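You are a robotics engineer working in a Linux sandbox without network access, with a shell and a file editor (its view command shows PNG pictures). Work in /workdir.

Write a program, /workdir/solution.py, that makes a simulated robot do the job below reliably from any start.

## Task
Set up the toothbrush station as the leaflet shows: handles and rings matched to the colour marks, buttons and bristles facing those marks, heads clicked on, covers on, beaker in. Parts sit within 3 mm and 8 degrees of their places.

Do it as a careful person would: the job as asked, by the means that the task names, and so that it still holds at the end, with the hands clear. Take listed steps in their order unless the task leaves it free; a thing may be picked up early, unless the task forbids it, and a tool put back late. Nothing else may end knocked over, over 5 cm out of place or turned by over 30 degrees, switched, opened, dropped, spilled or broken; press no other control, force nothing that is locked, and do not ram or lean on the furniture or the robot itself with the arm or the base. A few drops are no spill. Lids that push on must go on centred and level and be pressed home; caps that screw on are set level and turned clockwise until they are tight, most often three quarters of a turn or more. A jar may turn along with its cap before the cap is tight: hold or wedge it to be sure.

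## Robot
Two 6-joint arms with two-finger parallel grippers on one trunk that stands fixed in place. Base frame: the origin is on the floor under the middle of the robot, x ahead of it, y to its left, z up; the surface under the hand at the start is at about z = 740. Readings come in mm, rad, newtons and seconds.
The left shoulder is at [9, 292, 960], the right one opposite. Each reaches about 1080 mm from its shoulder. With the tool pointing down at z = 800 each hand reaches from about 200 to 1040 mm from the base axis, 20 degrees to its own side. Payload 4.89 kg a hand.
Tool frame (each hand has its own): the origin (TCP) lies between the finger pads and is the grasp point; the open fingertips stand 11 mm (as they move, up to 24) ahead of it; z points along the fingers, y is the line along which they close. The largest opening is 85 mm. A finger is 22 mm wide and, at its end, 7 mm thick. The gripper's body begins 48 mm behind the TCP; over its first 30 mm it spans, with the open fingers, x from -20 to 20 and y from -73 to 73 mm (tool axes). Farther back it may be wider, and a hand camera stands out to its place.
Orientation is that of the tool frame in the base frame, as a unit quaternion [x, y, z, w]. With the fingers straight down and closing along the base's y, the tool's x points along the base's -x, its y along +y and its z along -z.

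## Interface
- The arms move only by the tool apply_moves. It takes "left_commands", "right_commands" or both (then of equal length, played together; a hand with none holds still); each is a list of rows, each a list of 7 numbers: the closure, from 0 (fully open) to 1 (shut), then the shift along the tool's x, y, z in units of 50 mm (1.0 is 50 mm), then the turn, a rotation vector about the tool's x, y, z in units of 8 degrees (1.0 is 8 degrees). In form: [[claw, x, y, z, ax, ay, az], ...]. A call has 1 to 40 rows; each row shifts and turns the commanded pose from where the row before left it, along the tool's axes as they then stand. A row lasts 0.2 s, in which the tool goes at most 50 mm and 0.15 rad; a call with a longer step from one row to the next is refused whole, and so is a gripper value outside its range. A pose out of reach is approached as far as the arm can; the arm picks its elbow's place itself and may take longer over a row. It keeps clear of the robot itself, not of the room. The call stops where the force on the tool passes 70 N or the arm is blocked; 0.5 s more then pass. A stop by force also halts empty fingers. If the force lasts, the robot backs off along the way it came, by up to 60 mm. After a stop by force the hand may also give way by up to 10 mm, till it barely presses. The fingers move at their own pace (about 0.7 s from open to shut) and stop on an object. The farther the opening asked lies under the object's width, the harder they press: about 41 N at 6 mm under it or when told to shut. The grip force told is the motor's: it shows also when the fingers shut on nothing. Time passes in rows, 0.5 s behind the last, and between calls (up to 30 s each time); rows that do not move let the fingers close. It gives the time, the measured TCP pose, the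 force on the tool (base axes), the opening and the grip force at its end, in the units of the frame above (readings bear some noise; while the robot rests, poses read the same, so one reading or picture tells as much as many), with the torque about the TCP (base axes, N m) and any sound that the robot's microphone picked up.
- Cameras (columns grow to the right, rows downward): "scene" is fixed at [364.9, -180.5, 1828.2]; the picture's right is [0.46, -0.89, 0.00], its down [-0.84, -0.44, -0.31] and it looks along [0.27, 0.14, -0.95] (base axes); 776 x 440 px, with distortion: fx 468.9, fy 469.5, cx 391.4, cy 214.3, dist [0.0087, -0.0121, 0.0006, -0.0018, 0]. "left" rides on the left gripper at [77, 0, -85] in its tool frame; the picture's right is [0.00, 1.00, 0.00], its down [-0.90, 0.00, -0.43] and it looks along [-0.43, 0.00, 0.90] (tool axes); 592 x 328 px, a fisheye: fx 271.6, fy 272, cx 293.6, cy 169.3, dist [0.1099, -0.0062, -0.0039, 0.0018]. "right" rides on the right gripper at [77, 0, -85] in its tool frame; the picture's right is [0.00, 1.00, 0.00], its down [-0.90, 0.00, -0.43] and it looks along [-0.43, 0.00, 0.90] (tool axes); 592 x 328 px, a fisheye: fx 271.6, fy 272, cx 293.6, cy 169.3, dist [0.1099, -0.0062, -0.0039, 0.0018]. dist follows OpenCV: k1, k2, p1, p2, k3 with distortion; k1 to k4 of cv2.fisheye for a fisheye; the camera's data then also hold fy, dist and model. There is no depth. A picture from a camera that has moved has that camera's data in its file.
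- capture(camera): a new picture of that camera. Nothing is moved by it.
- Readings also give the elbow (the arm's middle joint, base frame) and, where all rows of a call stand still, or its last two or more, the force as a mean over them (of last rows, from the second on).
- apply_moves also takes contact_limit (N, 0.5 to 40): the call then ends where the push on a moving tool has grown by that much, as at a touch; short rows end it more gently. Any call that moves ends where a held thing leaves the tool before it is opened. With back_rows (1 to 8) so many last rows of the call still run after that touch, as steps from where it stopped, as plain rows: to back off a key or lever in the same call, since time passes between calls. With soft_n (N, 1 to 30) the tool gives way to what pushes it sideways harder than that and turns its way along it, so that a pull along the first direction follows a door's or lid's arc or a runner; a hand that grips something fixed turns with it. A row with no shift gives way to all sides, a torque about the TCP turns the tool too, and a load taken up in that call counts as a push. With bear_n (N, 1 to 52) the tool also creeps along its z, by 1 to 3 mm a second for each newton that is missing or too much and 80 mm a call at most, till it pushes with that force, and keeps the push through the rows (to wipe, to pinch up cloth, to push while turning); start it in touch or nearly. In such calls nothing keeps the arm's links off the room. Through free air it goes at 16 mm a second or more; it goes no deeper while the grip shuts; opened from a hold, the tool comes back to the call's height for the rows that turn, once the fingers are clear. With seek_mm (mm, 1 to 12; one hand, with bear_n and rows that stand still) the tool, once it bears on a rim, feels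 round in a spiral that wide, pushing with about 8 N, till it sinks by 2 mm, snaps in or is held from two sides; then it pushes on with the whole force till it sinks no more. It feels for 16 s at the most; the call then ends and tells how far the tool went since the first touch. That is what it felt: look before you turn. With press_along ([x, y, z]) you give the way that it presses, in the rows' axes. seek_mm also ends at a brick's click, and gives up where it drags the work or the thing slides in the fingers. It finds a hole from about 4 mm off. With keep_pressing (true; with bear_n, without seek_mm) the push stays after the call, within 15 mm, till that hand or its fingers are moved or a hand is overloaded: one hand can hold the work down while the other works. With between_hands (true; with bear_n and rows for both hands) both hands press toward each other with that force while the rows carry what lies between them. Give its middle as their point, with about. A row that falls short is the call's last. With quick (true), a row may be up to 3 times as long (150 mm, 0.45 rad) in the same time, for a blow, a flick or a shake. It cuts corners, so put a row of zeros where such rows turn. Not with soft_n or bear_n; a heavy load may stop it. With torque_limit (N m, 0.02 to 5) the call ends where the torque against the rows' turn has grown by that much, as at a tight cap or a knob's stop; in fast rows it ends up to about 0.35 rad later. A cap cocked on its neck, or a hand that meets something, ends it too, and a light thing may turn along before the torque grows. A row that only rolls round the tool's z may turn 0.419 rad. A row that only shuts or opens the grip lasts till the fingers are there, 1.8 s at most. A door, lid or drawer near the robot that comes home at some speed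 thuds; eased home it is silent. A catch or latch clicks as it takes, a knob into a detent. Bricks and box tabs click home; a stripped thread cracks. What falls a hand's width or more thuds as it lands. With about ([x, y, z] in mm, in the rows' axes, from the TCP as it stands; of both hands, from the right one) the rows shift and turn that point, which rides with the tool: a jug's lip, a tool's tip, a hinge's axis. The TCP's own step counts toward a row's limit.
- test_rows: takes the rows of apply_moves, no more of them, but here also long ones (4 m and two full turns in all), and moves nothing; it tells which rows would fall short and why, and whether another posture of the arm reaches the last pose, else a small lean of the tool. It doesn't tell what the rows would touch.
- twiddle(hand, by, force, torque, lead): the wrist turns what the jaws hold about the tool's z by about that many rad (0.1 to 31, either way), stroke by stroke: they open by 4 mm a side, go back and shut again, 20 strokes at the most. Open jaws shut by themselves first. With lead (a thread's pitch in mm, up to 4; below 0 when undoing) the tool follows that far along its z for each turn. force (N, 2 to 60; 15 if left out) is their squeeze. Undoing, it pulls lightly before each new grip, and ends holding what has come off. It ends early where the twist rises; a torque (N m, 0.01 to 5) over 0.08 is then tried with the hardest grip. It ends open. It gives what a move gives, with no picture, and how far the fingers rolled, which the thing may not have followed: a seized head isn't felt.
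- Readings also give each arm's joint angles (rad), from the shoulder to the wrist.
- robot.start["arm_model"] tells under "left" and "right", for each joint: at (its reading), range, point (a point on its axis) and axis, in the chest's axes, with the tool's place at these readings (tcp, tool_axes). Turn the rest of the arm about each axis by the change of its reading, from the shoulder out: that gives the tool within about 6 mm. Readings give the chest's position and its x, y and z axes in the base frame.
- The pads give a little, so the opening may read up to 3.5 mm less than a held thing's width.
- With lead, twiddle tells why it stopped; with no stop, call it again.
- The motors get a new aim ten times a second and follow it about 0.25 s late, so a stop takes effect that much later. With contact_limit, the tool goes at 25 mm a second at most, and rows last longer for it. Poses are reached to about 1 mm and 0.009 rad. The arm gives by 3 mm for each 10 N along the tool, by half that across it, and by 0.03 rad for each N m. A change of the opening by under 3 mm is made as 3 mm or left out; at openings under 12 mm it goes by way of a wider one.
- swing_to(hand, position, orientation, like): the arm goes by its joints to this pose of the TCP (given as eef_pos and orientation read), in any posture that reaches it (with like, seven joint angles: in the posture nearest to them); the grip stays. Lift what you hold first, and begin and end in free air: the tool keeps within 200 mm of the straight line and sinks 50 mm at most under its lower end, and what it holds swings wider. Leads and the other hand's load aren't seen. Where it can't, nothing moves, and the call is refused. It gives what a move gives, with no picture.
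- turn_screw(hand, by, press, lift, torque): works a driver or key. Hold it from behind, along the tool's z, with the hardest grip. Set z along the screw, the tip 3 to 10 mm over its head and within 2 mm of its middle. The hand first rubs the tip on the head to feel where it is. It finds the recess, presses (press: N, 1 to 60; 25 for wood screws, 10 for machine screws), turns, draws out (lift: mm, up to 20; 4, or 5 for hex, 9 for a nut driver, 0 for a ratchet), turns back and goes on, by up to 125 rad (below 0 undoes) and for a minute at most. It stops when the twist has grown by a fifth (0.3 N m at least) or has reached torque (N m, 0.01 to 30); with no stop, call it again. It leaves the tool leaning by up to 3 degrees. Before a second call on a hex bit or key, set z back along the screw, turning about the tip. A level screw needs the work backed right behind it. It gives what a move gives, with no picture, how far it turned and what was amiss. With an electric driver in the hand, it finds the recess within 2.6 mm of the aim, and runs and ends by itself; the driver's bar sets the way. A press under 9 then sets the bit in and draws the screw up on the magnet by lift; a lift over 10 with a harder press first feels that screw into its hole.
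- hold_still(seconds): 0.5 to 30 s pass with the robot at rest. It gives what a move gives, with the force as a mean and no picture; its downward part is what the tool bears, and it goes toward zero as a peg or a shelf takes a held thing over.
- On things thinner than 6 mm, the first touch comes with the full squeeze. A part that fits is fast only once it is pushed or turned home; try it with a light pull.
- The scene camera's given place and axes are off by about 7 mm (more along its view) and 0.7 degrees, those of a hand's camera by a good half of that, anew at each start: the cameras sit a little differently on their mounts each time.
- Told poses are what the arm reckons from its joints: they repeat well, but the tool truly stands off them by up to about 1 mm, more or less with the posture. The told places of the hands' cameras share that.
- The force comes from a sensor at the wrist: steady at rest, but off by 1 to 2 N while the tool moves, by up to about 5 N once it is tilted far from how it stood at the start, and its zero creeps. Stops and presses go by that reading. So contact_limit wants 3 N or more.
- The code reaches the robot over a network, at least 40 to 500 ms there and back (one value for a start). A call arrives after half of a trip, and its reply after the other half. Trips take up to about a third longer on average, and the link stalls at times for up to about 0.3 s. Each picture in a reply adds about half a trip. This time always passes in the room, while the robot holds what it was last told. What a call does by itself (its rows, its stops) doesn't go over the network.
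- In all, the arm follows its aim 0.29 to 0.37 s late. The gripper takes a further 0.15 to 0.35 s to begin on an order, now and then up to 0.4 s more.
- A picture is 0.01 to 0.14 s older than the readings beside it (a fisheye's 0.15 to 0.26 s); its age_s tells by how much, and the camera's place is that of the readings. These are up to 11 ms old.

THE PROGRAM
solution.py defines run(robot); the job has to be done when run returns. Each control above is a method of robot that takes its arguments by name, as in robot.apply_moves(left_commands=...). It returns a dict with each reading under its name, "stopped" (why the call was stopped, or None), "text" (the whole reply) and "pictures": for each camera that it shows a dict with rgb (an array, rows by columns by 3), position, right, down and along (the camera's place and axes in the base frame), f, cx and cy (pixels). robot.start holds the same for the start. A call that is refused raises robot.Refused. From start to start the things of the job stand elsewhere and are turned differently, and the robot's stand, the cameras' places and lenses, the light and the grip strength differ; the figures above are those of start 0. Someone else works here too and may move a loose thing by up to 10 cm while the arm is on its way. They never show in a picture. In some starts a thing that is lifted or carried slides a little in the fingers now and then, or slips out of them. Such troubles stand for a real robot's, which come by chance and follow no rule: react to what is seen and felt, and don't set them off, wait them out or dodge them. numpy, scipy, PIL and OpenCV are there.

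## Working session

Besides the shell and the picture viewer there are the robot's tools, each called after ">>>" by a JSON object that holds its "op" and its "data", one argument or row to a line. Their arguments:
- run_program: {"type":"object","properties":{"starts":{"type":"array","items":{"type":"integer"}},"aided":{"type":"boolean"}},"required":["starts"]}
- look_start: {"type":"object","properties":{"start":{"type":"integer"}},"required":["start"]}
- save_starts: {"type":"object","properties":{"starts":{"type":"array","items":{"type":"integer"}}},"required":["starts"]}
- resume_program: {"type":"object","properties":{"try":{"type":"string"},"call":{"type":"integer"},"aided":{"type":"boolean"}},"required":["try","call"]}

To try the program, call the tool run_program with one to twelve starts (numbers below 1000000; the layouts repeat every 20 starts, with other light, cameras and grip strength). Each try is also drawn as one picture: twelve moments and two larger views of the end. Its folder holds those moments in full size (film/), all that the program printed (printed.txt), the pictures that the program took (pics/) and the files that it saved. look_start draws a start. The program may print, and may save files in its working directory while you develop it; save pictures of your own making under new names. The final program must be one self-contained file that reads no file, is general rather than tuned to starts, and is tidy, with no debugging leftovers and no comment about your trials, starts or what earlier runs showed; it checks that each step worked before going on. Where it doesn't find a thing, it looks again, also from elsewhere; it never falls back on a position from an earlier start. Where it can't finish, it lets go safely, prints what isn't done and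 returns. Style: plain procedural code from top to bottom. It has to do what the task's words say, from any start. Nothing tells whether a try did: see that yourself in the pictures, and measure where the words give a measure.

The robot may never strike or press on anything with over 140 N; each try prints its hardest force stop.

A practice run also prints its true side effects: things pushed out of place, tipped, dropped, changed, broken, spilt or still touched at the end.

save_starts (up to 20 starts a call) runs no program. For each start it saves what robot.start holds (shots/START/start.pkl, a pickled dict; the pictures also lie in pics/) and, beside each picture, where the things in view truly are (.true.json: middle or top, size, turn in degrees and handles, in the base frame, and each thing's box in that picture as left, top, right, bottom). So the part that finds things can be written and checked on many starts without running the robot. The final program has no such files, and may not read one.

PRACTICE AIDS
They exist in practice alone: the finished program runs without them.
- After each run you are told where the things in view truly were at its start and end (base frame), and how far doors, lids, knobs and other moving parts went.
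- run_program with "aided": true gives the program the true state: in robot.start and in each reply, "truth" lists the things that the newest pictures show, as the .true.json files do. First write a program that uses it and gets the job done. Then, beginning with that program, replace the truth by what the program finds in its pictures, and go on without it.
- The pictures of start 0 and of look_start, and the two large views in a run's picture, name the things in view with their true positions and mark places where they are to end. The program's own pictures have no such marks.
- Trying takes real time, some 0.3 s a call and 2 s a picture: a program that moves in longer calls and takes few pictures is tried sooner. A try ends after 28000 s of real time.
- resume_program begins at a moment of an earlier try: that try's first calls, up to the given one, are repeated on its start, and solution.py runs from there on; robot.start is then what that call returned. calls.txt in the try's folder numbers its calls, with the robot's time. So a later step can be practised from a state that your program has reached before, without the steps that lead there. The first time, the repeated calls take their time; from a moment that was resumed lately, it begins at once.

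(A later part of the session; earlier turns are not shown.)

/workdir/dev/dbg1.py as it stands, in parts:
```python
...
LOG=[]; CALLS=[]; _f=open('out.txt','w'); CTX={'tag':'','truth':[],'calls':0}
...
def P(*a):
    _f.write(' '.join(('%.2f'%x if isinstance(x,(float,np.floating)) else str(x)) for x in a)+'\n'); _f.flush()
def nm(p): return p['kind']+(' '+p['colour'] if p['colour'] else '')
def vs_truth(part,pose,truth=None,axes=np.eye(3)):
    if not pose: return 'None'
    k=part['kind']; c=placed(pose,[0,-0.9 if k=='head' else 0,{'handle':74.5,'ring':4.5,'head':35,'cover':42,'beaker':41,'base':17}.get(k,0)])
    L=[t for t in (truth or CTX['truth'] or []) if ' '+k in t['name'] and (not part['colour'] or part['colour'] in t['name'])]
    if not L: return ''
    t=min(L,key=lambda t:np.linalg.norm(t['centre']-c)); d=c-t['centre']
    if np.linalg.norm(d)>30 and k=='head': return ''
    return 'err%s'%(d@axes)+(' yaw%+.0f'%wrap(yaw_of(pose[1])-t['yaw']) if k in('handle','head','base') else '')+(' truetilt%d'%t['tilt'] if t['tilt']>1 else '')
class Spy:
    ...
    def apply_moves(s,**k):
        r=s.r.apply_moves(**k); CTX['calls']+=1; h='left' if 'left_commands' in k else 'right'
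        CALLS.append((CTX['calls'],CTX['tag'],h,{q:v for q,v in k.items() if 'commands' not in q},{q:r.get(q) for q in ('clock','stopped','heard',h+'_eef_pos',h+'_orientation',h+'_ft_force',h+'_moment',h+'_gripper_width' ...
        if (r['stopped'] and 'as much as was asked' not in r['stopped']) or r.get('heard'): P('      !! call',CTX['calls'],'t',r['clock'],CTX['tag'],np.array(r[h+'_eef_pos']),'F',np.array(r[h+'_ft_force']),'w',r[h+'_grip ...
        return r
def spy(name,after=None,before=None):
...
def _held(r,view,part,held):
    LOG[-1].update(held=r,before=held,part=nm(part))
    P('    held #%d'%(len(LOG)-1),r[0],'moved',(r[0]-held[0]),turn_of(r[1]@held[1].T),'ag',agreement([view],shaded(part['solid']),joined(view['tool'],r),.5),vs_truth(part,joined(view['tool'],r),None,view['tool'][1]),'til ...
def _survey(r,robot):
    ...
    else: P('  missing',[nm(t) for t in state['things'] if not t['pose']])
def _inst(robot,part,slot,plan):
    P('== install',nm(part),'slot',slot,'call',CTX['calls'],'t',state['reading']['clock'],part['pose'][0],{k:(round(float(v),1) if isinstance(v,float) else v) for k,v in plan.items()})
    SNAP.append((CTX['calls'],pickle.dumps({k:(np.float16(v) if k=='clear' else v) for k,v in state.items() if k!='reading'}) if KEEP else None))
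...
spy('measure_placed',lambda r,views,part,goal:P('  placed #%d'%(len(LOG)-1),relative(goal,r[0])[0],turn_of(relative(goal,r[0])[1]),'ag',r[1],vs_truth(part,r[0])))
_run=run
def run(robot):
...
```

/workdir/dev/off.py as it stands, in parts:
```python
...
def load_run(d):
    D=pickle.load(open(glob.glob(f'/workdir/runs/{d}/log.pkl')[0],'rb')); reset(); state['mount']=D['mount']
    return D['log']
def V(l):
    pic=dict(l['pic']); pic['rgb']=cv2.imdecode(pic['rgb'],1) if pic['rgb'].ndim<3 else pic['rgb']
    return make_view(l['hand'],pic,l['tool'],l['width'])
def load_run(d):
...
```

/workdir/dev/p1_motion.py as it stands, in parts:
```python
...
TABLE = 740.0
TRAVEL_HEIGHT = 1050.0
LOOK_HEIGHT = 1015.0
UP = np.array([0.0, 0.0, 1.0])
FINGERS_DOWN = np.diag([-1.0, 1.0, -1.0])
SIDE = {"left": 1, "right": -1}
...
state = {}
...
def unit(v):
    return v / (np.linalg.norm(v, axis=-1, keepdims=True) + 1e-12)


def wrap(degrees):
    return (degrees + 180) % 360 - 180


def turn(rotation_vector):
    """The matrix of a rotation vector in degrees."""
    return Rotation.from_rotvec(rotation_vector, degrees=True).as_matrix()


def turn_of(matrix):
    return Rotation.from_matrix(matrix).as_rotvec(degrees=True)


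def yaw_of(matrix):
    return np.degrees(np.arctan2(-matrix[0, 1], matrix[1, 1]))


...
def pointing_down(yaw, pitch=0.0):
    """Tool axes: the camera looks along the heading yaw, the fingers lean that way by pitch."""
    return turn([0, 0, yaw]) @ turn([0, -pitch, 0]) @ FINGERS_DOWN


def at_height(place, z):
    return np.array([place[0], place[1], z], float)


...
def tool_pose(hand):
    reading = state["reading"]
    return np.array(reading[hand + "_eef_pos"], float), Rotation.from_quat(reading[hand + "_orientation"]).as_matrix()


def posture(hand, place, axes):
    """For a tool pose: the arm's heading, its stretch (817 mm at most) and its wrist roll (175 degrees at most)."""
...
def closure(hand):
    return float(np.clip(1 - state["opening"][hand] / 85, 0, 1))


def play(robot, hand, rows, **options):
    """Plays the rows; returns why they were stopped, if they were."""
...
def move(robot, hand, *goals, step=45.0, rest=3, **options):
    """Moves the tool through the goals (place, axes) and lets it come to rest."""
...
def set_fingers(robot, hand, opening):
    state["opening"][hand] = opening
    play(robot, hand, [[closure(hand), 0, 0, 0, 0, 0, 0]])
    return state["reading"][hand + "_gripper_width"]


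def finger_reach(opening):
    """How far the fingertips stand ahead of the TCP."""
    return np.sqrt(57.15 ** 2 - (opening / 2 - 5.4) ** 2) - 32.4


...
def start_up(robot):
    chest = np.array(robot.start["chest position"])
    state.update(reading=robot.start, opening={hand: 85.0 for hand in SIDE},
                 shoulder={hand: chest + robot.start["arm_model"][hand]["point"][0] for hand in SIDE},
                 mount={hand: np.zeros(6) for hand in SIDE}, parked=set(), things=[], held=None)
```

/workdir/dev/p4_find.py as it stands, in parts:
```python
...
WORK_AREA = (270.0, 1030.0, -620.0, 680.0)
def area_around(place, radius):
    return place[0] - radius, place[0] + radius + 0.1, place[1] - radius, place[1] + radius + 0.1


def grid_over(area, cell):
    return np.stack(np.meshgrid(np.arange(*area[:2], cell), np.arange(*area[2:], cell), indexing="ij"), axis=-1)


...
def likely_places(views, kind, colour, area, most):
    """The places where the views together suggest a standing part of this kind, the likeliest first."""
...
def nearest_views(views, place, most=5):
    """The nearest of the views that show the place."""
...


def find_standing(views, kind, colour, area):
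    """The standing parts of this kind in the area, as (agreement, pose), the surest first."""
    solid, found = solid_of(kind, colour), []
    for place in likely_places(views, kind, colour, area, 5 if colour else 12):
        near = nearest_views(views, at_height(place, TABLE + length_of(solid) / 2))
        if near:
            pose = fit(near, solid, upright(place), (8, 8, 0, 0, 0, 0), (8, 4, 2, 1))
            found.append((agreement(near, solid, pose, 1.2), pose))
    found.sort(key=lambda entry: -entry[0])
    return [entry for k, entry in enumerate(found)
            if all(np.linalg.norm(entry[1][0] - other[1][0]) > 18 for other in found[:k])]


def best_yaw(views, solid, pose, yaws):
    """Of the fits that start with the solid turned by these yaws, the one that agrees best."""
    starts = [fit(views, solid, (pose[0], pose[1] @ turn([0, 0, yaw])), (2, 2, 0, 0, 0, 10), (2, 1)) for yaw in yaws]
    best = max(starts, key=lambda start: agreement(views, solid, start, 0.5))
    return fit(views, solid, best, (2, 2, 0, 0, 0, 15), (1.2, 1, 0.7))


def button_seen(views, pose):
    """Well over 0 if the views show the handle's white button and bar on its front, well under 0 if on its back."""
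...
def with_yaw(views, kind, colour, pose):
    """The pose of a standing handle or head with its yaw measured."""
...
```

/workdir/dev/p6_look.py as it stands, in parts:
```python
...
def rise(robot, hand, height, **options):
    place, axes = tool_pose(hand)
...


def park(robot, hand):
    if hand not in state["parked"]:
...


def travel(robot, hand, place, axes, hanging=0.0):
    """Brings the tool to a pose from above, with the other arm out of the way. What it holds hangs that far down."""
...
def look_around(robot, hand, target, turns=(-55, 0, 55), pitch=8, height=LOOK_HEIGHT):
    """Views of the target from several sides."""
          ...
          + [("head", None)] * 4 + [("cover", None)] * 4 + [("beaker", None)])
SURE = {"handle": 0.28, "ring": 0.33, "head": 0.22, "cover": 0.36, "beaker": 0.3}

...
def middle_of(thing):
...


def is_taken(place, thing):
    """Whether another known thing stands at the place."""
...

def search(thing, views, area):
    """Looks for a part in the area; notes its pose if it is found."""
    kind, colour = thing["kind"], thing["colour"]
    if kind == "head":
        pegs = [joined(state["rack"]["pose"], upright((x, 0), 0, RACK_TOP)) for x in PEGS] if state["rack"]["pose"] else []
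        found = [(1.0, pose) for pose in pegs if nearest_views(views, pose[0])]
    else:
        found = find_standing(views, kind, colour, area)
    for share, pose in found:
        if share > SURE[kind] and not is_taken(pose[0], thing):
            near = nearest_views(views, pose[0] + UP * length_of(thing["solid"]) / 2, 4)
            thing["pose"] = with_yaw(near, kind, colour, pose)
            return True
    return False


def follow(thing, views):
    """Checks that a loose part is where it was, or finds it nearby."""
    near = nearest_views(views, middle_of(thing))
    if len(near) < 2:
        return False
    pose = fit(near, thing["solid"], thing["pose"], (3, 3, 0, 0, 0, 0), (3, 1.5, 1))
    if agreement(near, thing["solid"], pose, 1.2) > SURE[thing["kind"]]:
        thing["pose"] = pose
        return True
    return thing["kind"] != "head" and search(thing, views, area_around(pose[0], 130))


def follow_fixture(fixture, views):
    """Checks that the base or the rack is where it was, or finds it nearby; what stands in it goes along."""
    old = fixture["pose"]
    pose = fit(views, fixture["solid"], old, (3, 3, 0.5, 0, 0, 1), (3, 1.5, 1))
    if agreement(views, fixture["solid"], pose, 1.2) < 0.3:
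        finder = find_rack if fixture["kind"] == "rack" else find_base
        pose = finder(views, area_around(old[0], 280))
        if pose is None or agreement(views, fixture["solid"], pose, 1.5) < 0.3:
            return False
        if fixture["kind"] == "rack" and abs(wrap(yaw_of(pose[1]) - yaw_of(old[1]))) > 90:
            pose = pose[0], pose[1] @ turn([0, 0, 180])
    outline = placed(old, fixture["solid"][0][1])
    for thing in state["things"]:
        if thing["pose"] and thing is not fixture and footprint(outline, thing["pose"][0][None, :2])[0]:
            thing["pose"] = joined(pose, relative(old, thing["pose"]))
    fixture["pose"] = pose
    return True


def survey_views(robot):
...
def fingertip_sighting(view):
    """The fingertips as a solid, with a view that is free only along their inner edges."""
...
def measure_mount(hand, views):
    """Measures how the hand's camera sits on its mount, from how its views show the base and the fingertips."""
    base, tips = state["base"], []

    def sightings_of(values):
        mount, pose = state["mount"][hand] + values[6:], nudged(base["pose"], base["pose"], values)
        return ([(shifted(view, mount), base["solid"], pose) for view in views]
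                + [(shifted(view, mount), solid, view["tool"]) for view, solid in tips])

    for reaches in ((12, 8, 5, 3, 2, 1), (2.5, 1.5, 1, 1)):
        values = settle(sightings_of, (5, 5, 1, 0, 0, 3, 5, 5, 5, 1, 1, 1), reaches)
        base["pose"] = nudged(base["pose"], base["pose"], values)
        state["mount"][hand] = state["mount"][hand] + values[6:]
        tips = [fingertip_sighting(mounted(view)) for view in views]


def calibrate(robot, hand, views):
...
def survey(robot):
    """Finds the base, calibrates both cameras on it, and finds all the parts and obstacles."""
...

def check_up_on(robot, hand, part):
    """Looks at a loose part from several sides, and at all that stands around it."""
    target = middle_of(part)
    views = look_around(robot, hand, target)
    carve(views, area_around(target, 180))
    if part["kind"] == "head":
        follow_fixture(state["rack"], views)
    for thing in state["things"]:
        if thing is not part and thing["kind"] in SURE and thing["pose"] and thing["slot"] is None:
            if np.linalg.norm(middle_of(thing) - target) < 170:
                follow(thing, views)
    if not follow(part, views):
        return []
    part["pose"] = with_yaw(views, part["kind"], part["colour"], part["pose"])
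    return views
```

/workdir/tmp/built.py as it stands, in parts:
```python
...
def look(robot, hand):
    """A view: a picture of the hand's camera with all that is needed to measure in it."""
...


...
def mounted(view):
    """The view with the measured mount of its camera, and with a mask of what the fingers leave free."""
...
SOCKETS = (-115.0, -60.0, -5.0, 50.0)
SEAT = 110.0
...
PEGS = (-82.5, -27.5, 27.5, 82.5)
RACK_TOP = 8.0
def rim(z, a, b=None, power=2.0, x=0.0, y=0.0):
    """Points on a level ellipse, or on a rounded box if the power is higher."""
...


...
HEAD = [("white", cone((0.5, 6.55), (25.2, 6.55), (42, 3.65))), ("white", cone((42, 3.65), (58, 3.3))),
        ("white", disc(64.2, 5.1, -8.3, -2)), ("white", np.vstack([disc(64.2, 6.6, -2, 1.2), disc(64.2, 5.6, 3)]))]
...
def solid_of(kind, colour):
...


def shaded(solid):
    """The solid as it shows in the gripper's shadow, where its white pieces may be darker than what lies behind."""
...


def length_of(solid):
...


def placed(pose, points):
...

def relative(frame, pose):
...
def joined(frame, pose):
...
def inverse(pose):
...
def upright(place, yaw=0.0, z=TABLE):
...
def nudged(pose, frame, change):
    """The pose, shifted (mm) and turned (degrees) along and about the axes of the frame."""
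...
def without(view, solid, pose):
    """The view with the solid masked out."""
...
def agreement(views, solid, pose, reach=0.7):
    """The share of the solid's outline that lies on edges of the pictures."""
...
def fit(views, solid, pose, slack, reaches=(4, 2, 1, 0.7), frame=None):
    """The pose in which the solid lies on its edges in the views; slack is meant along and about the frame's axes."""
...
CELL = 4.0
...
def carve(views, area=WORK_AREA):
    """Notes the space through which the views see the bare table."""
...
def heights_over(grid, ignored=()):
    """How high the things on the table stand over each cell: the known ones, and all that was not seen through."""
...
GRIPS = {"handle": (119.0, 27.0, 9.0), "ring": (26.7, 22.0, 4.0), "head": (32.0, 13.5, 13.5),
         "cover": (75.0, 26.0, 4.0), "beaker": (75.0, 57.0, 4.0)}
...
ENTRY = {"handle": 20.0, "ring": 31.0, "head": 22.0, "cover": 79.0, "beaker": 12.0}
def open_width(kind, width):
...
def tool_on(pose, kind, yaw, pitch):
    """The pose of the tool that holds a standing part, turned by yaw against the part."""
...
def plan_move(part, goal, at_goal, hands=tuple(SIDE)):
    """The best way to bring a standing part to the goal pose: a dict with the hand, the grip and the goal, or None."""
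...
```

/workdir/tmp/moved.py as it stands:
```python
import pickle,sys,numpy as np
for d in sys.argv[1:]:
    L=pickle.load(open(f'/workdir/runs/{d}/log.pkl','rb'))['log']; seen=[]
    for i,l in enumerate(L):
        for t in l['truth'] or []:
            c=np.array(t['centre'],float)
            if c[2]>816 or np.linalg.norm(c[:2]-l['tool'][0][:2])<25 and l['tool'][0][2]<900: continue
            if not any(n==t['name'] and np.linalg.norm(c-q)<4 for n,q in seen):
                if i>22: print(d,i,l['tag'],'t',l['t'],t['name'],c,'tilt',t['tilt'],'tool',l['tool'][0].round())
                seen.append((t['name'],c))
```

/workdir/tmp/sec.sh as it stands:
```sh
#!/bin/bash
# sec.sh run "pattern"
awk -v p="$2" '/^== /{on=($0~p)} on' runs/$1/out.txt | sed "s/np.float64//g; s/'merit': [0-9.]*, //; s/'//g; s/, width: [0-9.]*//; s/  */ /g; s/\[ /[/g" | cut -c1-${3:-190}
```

```bash
cd /workdir && python3 - <<'EOF'
s=open('dev/p1_motion.py').read()
s=s.replace("TRAVEL_HEIGHT = 1050.0","TRAVEL_HEIGHT = 1065.0").replace("things=[], held=None)","things=[], mistaken=[], held=None)")
open('dev/p1_motion.py','w').write(s)

s=open('dev/p6_look.py').read()
s=s.replace('"head": 0.22,','"head": 0.2,')
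a=s.index('def search('); b=s.index('def follow(thing')
s=s[:a]+'''def search(thing, views, area):
    """Looks for a standing part in the area; notes its pose if it is found."""
    kind, colour, rack = thing["kind"], thing["colour"], state["rack"]["pose"]
    pegs = [joined(rack, upright((x, 0), 0, RACK_TOP)) for x in PEGS] if kind == "head" and rack else []
    for pose in itertools.chain(pegs, find_standing(views, kind, colour, area)):
        near = nearest_views(views, pose[0] + UP * length_of(thing["solid"]) / 2, 4)
        if near and not is_taken(pose[0], thing):
            pose = with_yaw(near, kind, colour, pose)
            if agreement(near, thing["solid"], pose, 1.2) > SURE[kind]:
                thing["pose"] = pose
                return True
    return False


'''+s[b:]
s=s.replace('''    return thing["kind"] != "head" and search(thing, views, area_around(pose[0], 130))''','''    return search(thing, views, area_around(pose[0], 130))''')
s=s.replace("(3, 3, 0.5, 0, 0, 1), (3, 1.5, 1))","(3, 3, 0, 0, 0, 1), (3, 1.5, 0.8))")
s=s.replace('''        tips = [fingertip_sighting(mounted(view)) for view in views]
''','''        tips = [fingertip_sighting(mounted(view)) for view in views]
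    base["pose"] = upright(base["pose"][0], yaw_of(base["pose"][1]))
''')
a=s.index('def check_up_on(')
s=s[:a]+'''def look_again(robot):
    """Surveys the table anew, for the things that are not where they were."""
    views = survey_views(robot)
    for fixture in (state["base"], state["rack"]):
        if fixture["pose"]:
            follow_fixture(fixture, views)
    loose = [thing for thing in state["things"] if thing["kind"] in SURE and thing["slot"] is None]
    for thing in loose:
        if thing["pose"] and not follow(thing, views):
            thing["pose"] = None
    for thing in loose:
        if not thing["pose"]:
            search(thing, views, WORK_AREA)


def check_up_on(robot, hand, part):
    """Looks at a loose part from several sides, and at all that stands around it. Returns the views that found it."""
    target = middle_of(part)
    views = look_around(robot, hand, target)
    carve(views, area_around(target, 180))
    if part["kind"] == "head" and state["rack"]["pose"]:
        follow_fixture(state["rack"], views)
    for thing in state["things"]:
        if thing is not part and thing["kind"] in SURE and thing["pose"] and thing["slot"] is None:
            if np.linalg.norm(middle_of(thing) - target) < 200:
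                follow(thing, views)
    if not follow(part, views):
        part["pose"] = None
        return []
    part["pose"] = with_yaw(views, part["kind"], part["colour"], part["pose"])
    if part["kind"] == "handle":
        heading = posture(hand, target, FINGERS_DOWN)[0]
        faces = sorted((wrap(yaw_of(part["pose"][1]) + side - heading) for side in (90, -90)), key=abs, reverse=True)
        for yaw in (faces[0], faces[1], faces[0] - 35 * np.sign(faces[0]), faces[1] - 35 * np.sign(faces[1])):
            if button_seen(views, part["pose"]) < 0.35:
                views += look_around(robot, hand, middle_of(part), [np.clip(yaw, -150, 150)], 15)
                part["pose"] = with_yaw(views, "handle", part["colour"], part["pose"])
    return views
'''
open('dev/p6_look.py','w').write(s)

s=open('dev/p4_find.py').read()
a=s.index('def find_standing('); b=s.index('def best_yaw(')
s=s[:a]+'''def find_standing(views, kind, colour, area):
    """Yields the poses of what may be standing parts of this kind in the area, the likeliest first."""
    solid, found = solid_of(kind, colour), []
    for place in likely_places(views, kind, colour, area, 5 if colour else 12):
        near = nearest_views(views, at_height(place, TABLE + length_of(solid) / 2))
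        if near:
            pose = fit(near, solid, upright(place), (8, 8, 0, 0, 0, 0), (8, 4, 2, 1))
            found.append((agreement(near, solid, pose, 1.2), pose))
    for _, pose in sorted(found, key=lambda entry: -entry[0]):
        yield pose


'''+s[b:]
open('dev/p4_find.py','w').write(s)
s=open('dev/p1_motion.py').read()
open('dev/p1_motion.py','w').write("import itertools\n\n"+s)

open('dev/p7_work.py','w').write('''

# ---------------------------------------------------------------- picking up and holding

def let_go(robot, part, plan):
    set_fingers(robot, plan["hand"], open_width(part["kind"], plan["width"]))
    state["held"] = None


def pick_up(robot, part, plan, views):
    """Goes down to a standing part, looking at it on the way, and grips it. Returns its pose in the tool frame."""
    hand, kind, solid = plan["hand"], part["kind"], shaded(part["solid"])
    over_top = length_of(solid) - GRIPS[kind][0] + 24
    close_views = []
    let_go(robot, part, plan)
    for lift in (over_top + 55, over_top + 10, 0):
        place, axes = tool_on(part["pose"], kind, plan["yaw"], plan["pitch"])
        if not close_views:
            stopped = travel(robot, hand, place + UP * lift, axes)
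        else:
            above = at_height(place, tool_pose(hand)[0][2]), axes
            stopped = move(robot, hand, above, (place + UP * lift, axes), step=5.0, contact_limit=4)
        close_views.append(look(robot, hand))
        pose = part["pose"]
        if kind in ("handle", "head"):
            pose = fit(views + close_views, solid, pose, (2, 2, 0, 0, 0, 5), (2, 1, 0.7))
        pose = fit(close_views[-2:], solid, pose, (2, 2, 0, 0, 0, 0), (2, 1, 0.7))
        if stopped or agreement(close_views[-1:], solid, pose, 1.0) < 0.25:
            return None
        part["pose"] = pose
    place, axes = tool_on(part["pose"], kind, plan["yaw"], plan["pitch"])
    shift, twist = relative(tool_pose(hand), (place, axes))
    if np.linalg.norm(shift[:2]) > 1.3 or np.linalg.norm(turn_of(twist)) > 2:
        move(robot, hand, (place, axes), step=2.0, contact_limit=4)
    if abs(set_fingers(robot, hand, plan["width"] - GRIPS[kind][2]) - plan["width"]) > 2.2:
        let_go(robot, part, plan)
        return None
    view = look(robot, hand)
    place, axes = relative(view["tool"], part["pose"])
    pose = fit([view], solid, joined(view["tool"], (place * [1, 0, 1], axes)), (0.3, 0.3, 0, 0, 0, 0), (1.2, 0.7))
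    state["held"], part["pose"] = part, None
    return relative(view["tool"], pose)


def is_holding(hand):
    return state["reading"][hand + "_gripper_width"] > state["opening"][hand] + 1.3


def measure_held(view, part, held):
    """The pose of the held part in the tool frame: as it was, unless the view shows that it slid, swung or spun."""
    tool, solid = view["tool"], shaded(part["solid"])
    pads = placed(tool, UP * 12), pointing_down(yaw_of(tool[1]))
    known = joined(tool, held)
    best, to_beat = known, agreement([view], solid, known, 0.6) * 1.15 + 0.05
    changes = [(slide, 0, 0) for slide in (0, -5, 5, 10, 15, 20, 26)] + [(0, swing, 0) for swing in (-12, -5, 5, 12)]
    if part["kind"] == "head":
        changes += [(slide, 0, spin) for slide in (0, 6, 12) for spin in (-40, -25, -12, 12, 25, 40)]
    for slide, swing, spin in changes:
        place, axes = nudged(known, pads, np.array([0, 0, slide, 0, swing, 0.0]))
        pose = fit([view], solid, (place, axes @ turn([0, 0, spin])), (0, 0.2, 4, 0, 2, 6 if spin else 0), (3, 1.5, 0.7), pads)
        share = agreement([view], solid, pose, 0.6) - (0.02 if spin else 0)
        if share > to_beat:
            best, to_beat = pose, share
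    return relative(tool, best)


# ---------------------------------------------------------------- putting in place

# For each kind: how high its foot ends over the handle's foot (the beaker's: over the table), and how high
# over that it may still be once its fit guides it.
FITS = {"handle": (0.0, 13.0), "ring": (118.0, 5.5), "head": (127.0, 18.5), "cover": (118.0, 11.5), "beaker": (22.0, 7.5)}
SEARCH = np.array([(0, 0), (1, 0), (-1, 0), (0, 0), (0, 1), (0, -1), (2, 0), (-2, 0), (1, 1), (-1, -1), (1, -1), (-1, 1)], float)


def stack_of(slot):
    return [thing for thing in state["things"] if thing["slot"] == slot]


def place_for(kind, slot):
    """The pose in which a part is to end, by the base alone."""
    spot = (SEAT, 0, FITS[kind][0]) if kind == "beaker" else (SOCKETS[slot], 0, 14 + FITS[kind][0])
    return joined(state["base"]["pose"], (np.array(spot), np.eye(3)))


def measure_goal(views, kind, slot):
    """The pose in which a part is to end, from close views of the handle that takes it, which may lean in its socket."""
    goal = place_for(kind, slot)
    if kind in ("handle", "beaker") or not views:
        return goal
    solid = [(paint, points + UP * FITS[thing["kind"]][0]) for thing in stack_of(slot) for paint, points in shaded(thing["solid"])]
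    solid[0] = solid[0][0], np.maximum(solid[0][1], [-99, -99, 30])
    foot = fit(views, solid, place_for("handle", slot), (0.2, 0.2, 0, 1, 1, 0), (2.5, 1.2, 0.6))
    return at_height(placed(foot, UP * (145 if kind == "head" else 127)), goal[0][2]), goal[1]


def tool_for(goal, held, lift, shift=(0.0, 0.0)):
    """The tool pose that holds the part so high over the goal, shifted along and across the fingers."""
    place, axes = joined(goal, inverse(held))
    across = unit(axes[:, 1] * [1, 1, 0])
    return place + UP * lift + np.cross(UP, across) * shift[0] + across * shift[1], axes


def height_over(goal, hand, held):
    return placed(tool_pose(hand), held[0])[2] - goal[0][2]


def bring_over(robot, part, plan, slot, held):
    """Carries the part to just over its place. Returns that place, if it was found, and the part's pose in the hand."""
    hand, kind, base = plan["hand"], part["kind"], state["base"]
    spin = turn([0, 0, plan["last yaw"] - plan["yaw"]])
    views = []
    for _ in range(9):
        goal = measure_goal(views[1:], kind, slot)
        goal = goal[0], goal[1] @ spin
        if len(views) == 3:
            return goal, held
        if views:
            move(robot, hand, tool_for(goal, held, ENTRY[kind] + (30 if len(views) == 1 else 7)), step=5.0, contact_limit=5)
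        else:
            place, axes = tool_for(goal, held, 0)
            travel(robot, hand, at_height(place, TRAVEL_HEIGHT), axes, hanging=held[0][2])
        if not is_holding(hand):
            break
        view = look(robot, hand)
        held, before = measure_held(view, part, held), base["pose"]
        views.append(without(view, part["solid"], joined(view["tool"], held)))
        if not follow_fixture(base, views[-2:]) or np.linalg.norm(base["pose"][0] - before[0]) > 6:
            views = []
    return None, held


def lower_into_place(robot, part, plan, goal, held):
    """Lowers the part gently, a little further aside each time it meets a rim. Tells whether its fit now guides it."""
    hand, kind = plan["hand"], part["kind"]
    for shift in SEARCH * (1.6 if kind in ("ring", "beaker") else 1.2):
        height = ENTRY[kind] + 4
        move(robot, hand, tool_for(goal, held, height, shift), step=2.0, contact_limit=5)
        stopped = None
        if kind == "cover":
            bristles = goal[0] - state["base"]["pose"][1][:, 1] * 1.5, goal[1]
            stopped = move(robot, hand, tool_for(bristles, held, height, shift), tool_for(bristles, held, 62, shift),
                           tool_for(goal, held, 45, shift), step=2.5, contact_limit=4, rest=0)
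            stopped = stopped or move(robot, hand, tool_for(goal, held, 14), step=5.0, contact_limit=4)
        if not stopped:
            last = tool_for(goal, held, 6 if kind == "head" else -1.5, shift * (kind != "cover"))
            move(robot, hand, last, step=1.5, contact_limit=4)
        if is_holding(hand):
            held = measure_held(look(robot, hand), part, held)
        if (8 if kind == "head" else -5) < height_over(goal, hand, held) < FITS[kind][1]:
            return True, held
        if not is_holding(hand):
            break
        rise(robot, hand, tool_pose(hand)[0][2] + max(3, height - height_over(goal, hand, held)), step=5.0)
    return False, held


def press(robot, hand, force):
    """Presses straight down; tells whether something snapped."""
    state["snapped"] = False
    play(robot, hand, [[closure(hand), 0, 0, 0, 0, 0, 0]] * 10, bear_n=force, press_along=(-UP @ tool_pose(hand)[1]).tolist())
    return state["snapped"]


def click_home(robot, part, plan, goal):
    """Pushes a head down its shaft until it snaps: by its stem, and if that is not enough, with the fingertips on its top."""
    hand = plan["hand"]
    snapped = press(robot, hand, 28) or press(robot, hand, 35)
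    let_go(robot, part, plan)
    if snapped:
        return True
    top = goal[0] + UP * (length_of(HEAD) + finger_reach(0))
    rise(robot, hand, top[2] + 25, step=10.0)
    set_fingers(robot, hand, 0)
    axes = pointing_down(yaw_of(tool_pose(hand)[1]))
    move(robot, hand, (top + UP * 25, axes))
    snapped = move(robot, hand, (top - UP, axes), step=2.0, contact_limit=4) and (press(robot, hand, 42) or press(robot, hand, 52))
    rise(robot, hand, top[2] + 20, step=10.0)
    let_go(robot, part, plan)
    return bool(snapped)


def measure_placed(views, part, goal):
    """How high over the goal a part stands that was let go there; None if it is not there."""
    solid = shaded(part["solid"])
    poses = [fit(views, solid, (goal[0] + UP * lift, goal[1]), (0.05, 0.05, 4, 0, 0, 0), (3, 1.5, 0.7)) for lift in (0, 4.5, 9, 15)]
    shares = [agreement(views, solid, pose, 1.2) for pose in poses]
    return poses[int(np.argmax(shares))][0][2] - goal[0][2] if max(shares) > 0.2 else None


def settle_cover(robot, part, plan, goal):
    """A cover that rests on the ring is shifted a little and let go again, until it drops over the ring."""
    hand = plan["hand"]
    for shift in SEARCH * 0.7:
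        height = measure_placed([look(robot, hand)], part, goal)
        if height is None or height < 4.5:
            return
        set_fingers(robot, hand, plan["width"] - GRIPS["cover"][2])
        place, axes = tool_pose(hand)
        aim = tool_for(goal, relative((place, axes), (at_height(place, goal[0][2] + height), goal[1])), 0, shift)[0]
        move(robot, hand, (place + UP * 1.5, axes), (at_height(aim, place[2] + 1.5), axes), step=1.5)
        rise(robot, hand, place[2] - 9, step=1.5, contact_limit=3)
        let_go(robot, part, plan)


def free_spot(near):
    """A place on the table with room around it."""
    grid = grid_over((440.0, 760.0, -420.0, 480.0), CELL)
    room = ndimage.distance_transform_edt(heights_over(grid) < 3) * CELL
    merit = np.minimum(room, 95) - 0.1 * np.linalg.norm(grid - near[:2], axis=-1)
    return grid.reshape(-1, 2)[merit.argmax()]


def put_down(robot, part, plan, held):
    """Stands the held part on a free place of the table."""
    hand = plan["hand"]
    if is_holding(hand):
        spot = at_height(free_spot(tool_pose(hand)[0]), TABLE)
        goal = upright(spot, posture(hand, spot, FINGERS_DOWN)[0] - yaw_of(inverse(held)[1]))
        travel(robot, hand, *tool_for(goal, held, 45), hanging=held[0][2])
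    if is_holding(hand):
        held = measure_held(look(robot, hand), part, held)
        move(robot, hand, tool_for(goal, held, 30), tool_for(goal, held, -6), step=2.0, contact_limit=3)
        part["pose"] = goal
    let_go(robot, part, plan)


def install(robot, part, slot, hand):
    """Brings one part to its place; tells whether it sits there."""
    kind = part["kind"]
    views = check_up_on(robot, hand, part)
    plan = views and plan_move(part, place_for(kind, slot), stack_of(slot), [hand])
    held = plan and pick_up(robot, part, plan, views)
    if not held:
        return False
    rise(robot, hand, tool_pose(hand)[0][2] + 30, step=8.0, rest=0)
    goal, held = bring_over(robot, part, plan, slot, held) if is_holding(hand) else (None, held)
    guided, held = lower_into_place(robot, part, plan, goal, held) if goal else (False, held)
    if not guided:
        put_down(robot, part, plan, held)
        return False
    if kind == "head":
        part["clicked"] = click_home(robot, part, plan, goal)
    else:
        let_go(robot, part, plan)
    if kind == "cover":
        settle_cover(robot, part, plan, goal)
    views = [look(robot, hand)]
    rise(robot, hand, max(tool_pose(hand)[0][2] + 20, goal[0][2] + length_of(part["solid"]) + 45), step=15.0)
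    height = measure_placed(views + [look(robot, hand)], part, goal)
    if height is not None:
        part["pose"], part["slot"] = (goal[0] + UP * height * (height > 4.5), goal[1]), slot
    return height is not None and height < 4.5


# ---------------------------------------------------------------- the job

def open_slots(kind):
    slots = [len(SOCKETS)] if kind == "beaker" else range(len(SOCKETS))
    return [slot for slot in slots if all(thing["kind"] != kind for thing in stack_of(slot))]


def next_job(kind):
    """Of the loose parts of this kind and the places open for them: a part, its slot and the hand for it."""
    jobs = []
    for slot in open_slots(kind):
        parts = [thing for thing in state["things"] if thing["kind"] == kind and thing["pose"] and thing["slot"] is None
                 and (thing["colour"] is None or thing["colour"] == state["marks"][slot])]
        plans = [(plan_move(part, place_for(kind, slot), stack_of(slot)), part, slot) for part in parts]
        plans = [entry for entry in plans if entry[0]]
        if plans:
            jobs.append(max(plans, key=lambda entry: entry[0]["merit"]))
    if not jobs:
        return None
    plan, part, slot = (max if kind in ("handle", "ring") else min)(jobs, key=lambda entry: entry[0]["merit"])
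    return part, slot, plan["hand"]


def run(robot):
    start_up(robot)
    survey(robot)
    for kind in FITS:
        surveys = 0
        for _ in range(10):
            if not open_slots(kind):
                break
            job = next_job(kind)
            if job:
                install(robot, *job)
            elif surveys < 1:
                look_again(robot)
                surveys += 1
        if open_slots(kind):
            break
    for hand in SIDE:
        park(robot, hand)
''')
s=open('dev/dbg1.py').read()
a=s.index('def _inst('); b=s.index('_run=run')
s=s[:a]+'''def _inst(robot,part,slot,hand):
    P('== install',nm(part),'slot',slot,'call',CTX['calls'],'t',state['reading']['clock'],part['pose'][0],hand)
spy('survey',_survey)
spy('look_again',lambda r,robot:P('== look_again #%d'%(len(LOG)-1),'call',CTX['calls'],'missing',[nm(t) for t in state['things'] if not t['pose']]))
spy('install',lambda r,*a:P('   ->',r),_inst)
spy('check_up_on',lambda r,robot,hand,part:P('  check #%d'%(len(LOG)-1),len(r),r and vs_truth(part,part['pose']),'ag',r and agreement(r,part['solid'],part['pose'],1.2),'button %.1f'%button_seen(r,part['pose']) if r and part['kind']=='handle' else ''))
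def _pick(r,robot,part,plan,*a):
    if r: LOG[-1].update(held=r,before=r,part=nm(part))
    P('  pick #%d'%(len(LOG)-1),r and r[0],'w',state['reading'][plan['hand']+'_gripper_width'],state['reading'][plan['hand']+'_gripper_force'],r and vs_truth(part,joined(tool_pose(plan['hand']),r)),[plan[k] for k in('yaw','last yaw','pitch')],'clear',plan['clearance'])
spy('pick_up',_pick)
spy('measure_held',_held)
spy('bring_over',lambda r,robot,part,plan,slot,held:P('    goal',r[0] and relative(place_for(part['kind'],slot),r[0])[0],'base',vs_truth(state['base'],state['base']['pose'])))
spy('lower_into_place',lambda r,robot,part,plan,goal,held:P('  lowered #%d'%(len(LOG)-1),r[0],height_over(goal,plan['hand'],r[1])))
spy('press',lambda r,robot,hand,force:P('  press',force,r,'F',state['reading'][hand+'_ft_force'][2],'z',tool_pose(hand)[0][2]))
spy('click_home')
spy('settle_cover')
spy('put_down',lambda r,robot,part,*a:P('  put_down',part['pose'] and part['pose'][0]))
spy('measure_placed',lambda r,views,part,goal:P('  placed #%d'%(len(LOG)-1),r,vs_truth(part,goal)))
'''+s[b:]
s=s.replace("    P('    held #%d'","    tv=vs_truth(part,joined(view['tool'],r),None,view['tool'][1]); import re\n    if abs(r[0]-held[0]).max()>1e-6 or any(abs(float(x))>2 for x in re.findall(r'-?\\d+\\.\\d*',tv)): P('    held #%d'")
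s=s.replace("or r.get('heard'):","or (r.get('heard') and CTX['tag']!='press'):")
open('dev/dbg1.py','w').write(s)
EOF
cat > tmp/b5.py <<'EOF'
exec(open('/workdir/dev/off.py').read())
n=0
for s in range(6):
    L=load_run(f'018_start{s}'); held=None
    for i,l in enumerate(L):
        if 'held' not in l: continue
        k=l['part'].split(); part=dict(kind=k[0],solid=solid_of(k[0],k[-1])); S=shaded(part['solid']); v=V(l)
        if l['tag']=='pick_up':
            vs=[V(L[j]) for j in range(i-6,i)]; p=joined(l['tool'],l['before']); p=upright(p[0],yaw_of(p[1]),748 if k[0]=='head' else 740)
            p=fit(vs,S,p,(3,3,0,0,0,5*(k[0] in('head','handle'))),(3,2,1,.7)); p=fit(vs[-2:],S,p,(2,2,0,0,0,0),(2,1,.7))
            a,b=relative(v['tool'],p); q=fit([v],S,joined(v['tool'],(a*[1,0,1],b)),(.3,.3,0,0,0,0),(1.2,.7)); held=relative(v['tool'],q); cnt=0
            if abs(held[0]-a*[1,0,1]).max()>.7: print(s,i,l['part'],'post-grip shift',held[0]-a*[1,0,1])
            continue
        cnt+=1
        if cnt>5: continue
        r=measure_held(v,part,held); n+=1
        c=placed(joined(l['tool'],r),[0,-.9*(k[0]=='head'),{'handle':74.5,'ring':4.5,'head':35,'cover':42,'beaker':41}[k[0]]])
        T=[t for t in l['truth'] if ' '+k[0] in t['name'] and k[-1] in t['name'] and np.linalg.norm(t['centre']-c)<30]
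        e=(c-T[0]['centre'])@l['tool'][1] if T else np.zeros(3)
        if abs(r[0]-held[0]).max()>1e-6 or abs(e).max()>2: print(s,i,l['part'],'moved',r[0]-held[0],turn_of(r[1]@held[1].T),'ag %.2f %.2f'%(agreement([v],S,joined(v['tool'],held),.6),agreement([v],S,joined(v['tool'],r),.6)),'err',e if T else '')
        held=r
print(n)
EOF
time python3 tmp/b5.py | sed 's/  */ /g'
```

```text
0 244 beaker moved [0. 0. 0.] [-0. 0. -0.] ag 0.20 0.20 err [ 0.56 -0.43 10.36]
0 245 beaker moved [-0. 0. -0.] [ 0. -0. 0.] ag 0.19 0.19 err [-0.29 -0.8 10.57]
0 246 beaker moved [ 0. -0. -0.] [ 0. -0. 0.] ag 0.20 0.20 err [-0.14 -1.02 10.75]
0 247 beaker moved [ 0. -0. 0.] [-0. -0. 0.] ag 0.20 0.20 err [ 0.13 -0.6 10.78]
1 42 handle orange moved [ 0.43 0.02 13.04] [0. 0.17 0. ] ag 0.35 0.61 err [0.07 0.37 0.64]
1 68 handle pink moved [ 0.3 0.41 19.75] [ 0. 0.15 -0. ] ag 0.17 0.39 err [-0.39 0.59 0.83]
1 243 beaker moved [-1.64 -0.06 -0.8 ] [ 0. -1.31 0.01] ag 0.33 0.43 err [-0.91 0.1 -0.82]
3 42 handle orange moved [ 1.78 -0.14 15.56] [ 0. 0.92 -0.01] ag 0.27 0.47 err [-0.74 -0.89 -0.15]
3 44 handle orange moved [-18.06 -0.16 0.18] [ 0. -8.35 0.14] ag 0.33 0.44 err [-4.34 -0.58 0.85]
3 45 handle orange moved [-13.13 -0.25 -0.25] [-0.01 -5.99 0.11] ag 0.34 0.45 err [-5.56 -1.13 2.65]
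3 46 handle orange moved [ 0. -0. -0.] [-0. 0. 0.] ag 0.44 0.44 err [-4.86 -1.78 3.64]
3 70 handle pink moved [ 0.4 -0.52 4.14] [-0. 0.21 -0. ] ag 0.38 0.60 err [-1.03 -1.15 -0.23]
4 253 beaker post-grip shift [-0.5 -0.95 0.08]
4 254 beaker moved [ 1.99 0.25 -3.43] [0.01 2.43 0.04] ag 0.32 0.42 err [-1.91 0.55 -2.57]
4 255 beaker moved [-5.31 0.15 -7.39] [-0. -3.71 -0.02] ag 0.14 0.35 err [-2.36 0.04 -1.64]
4 256 beaker moved [ 0. -0. 0.] [-0. -0. -0.] ag 0.32 0.32 err [-2.32 -0.18 -2.2 ]
4 257 beaker moved [ 0. -0. 0.] [ 0. -0. 0.] ag 0.34 0.34 err [-2.06 0.11 -2.6 ]
5 244 beaker moved [-1.18 0.17 -0.98] [-0. -0.88 0. ] ag 0.40 0.58 err [-2.19 0.08 -1.1 ]
397
real	0m57.923s
user	0m57.892s
sys	0m0.287s
```

```bash
cd /workdir && python3 dev/build.py dev/dbg1.py && python3 -c "import ast;ast.parse(open('/workdir/solution.py').read())"
```

```text
(no output)
```

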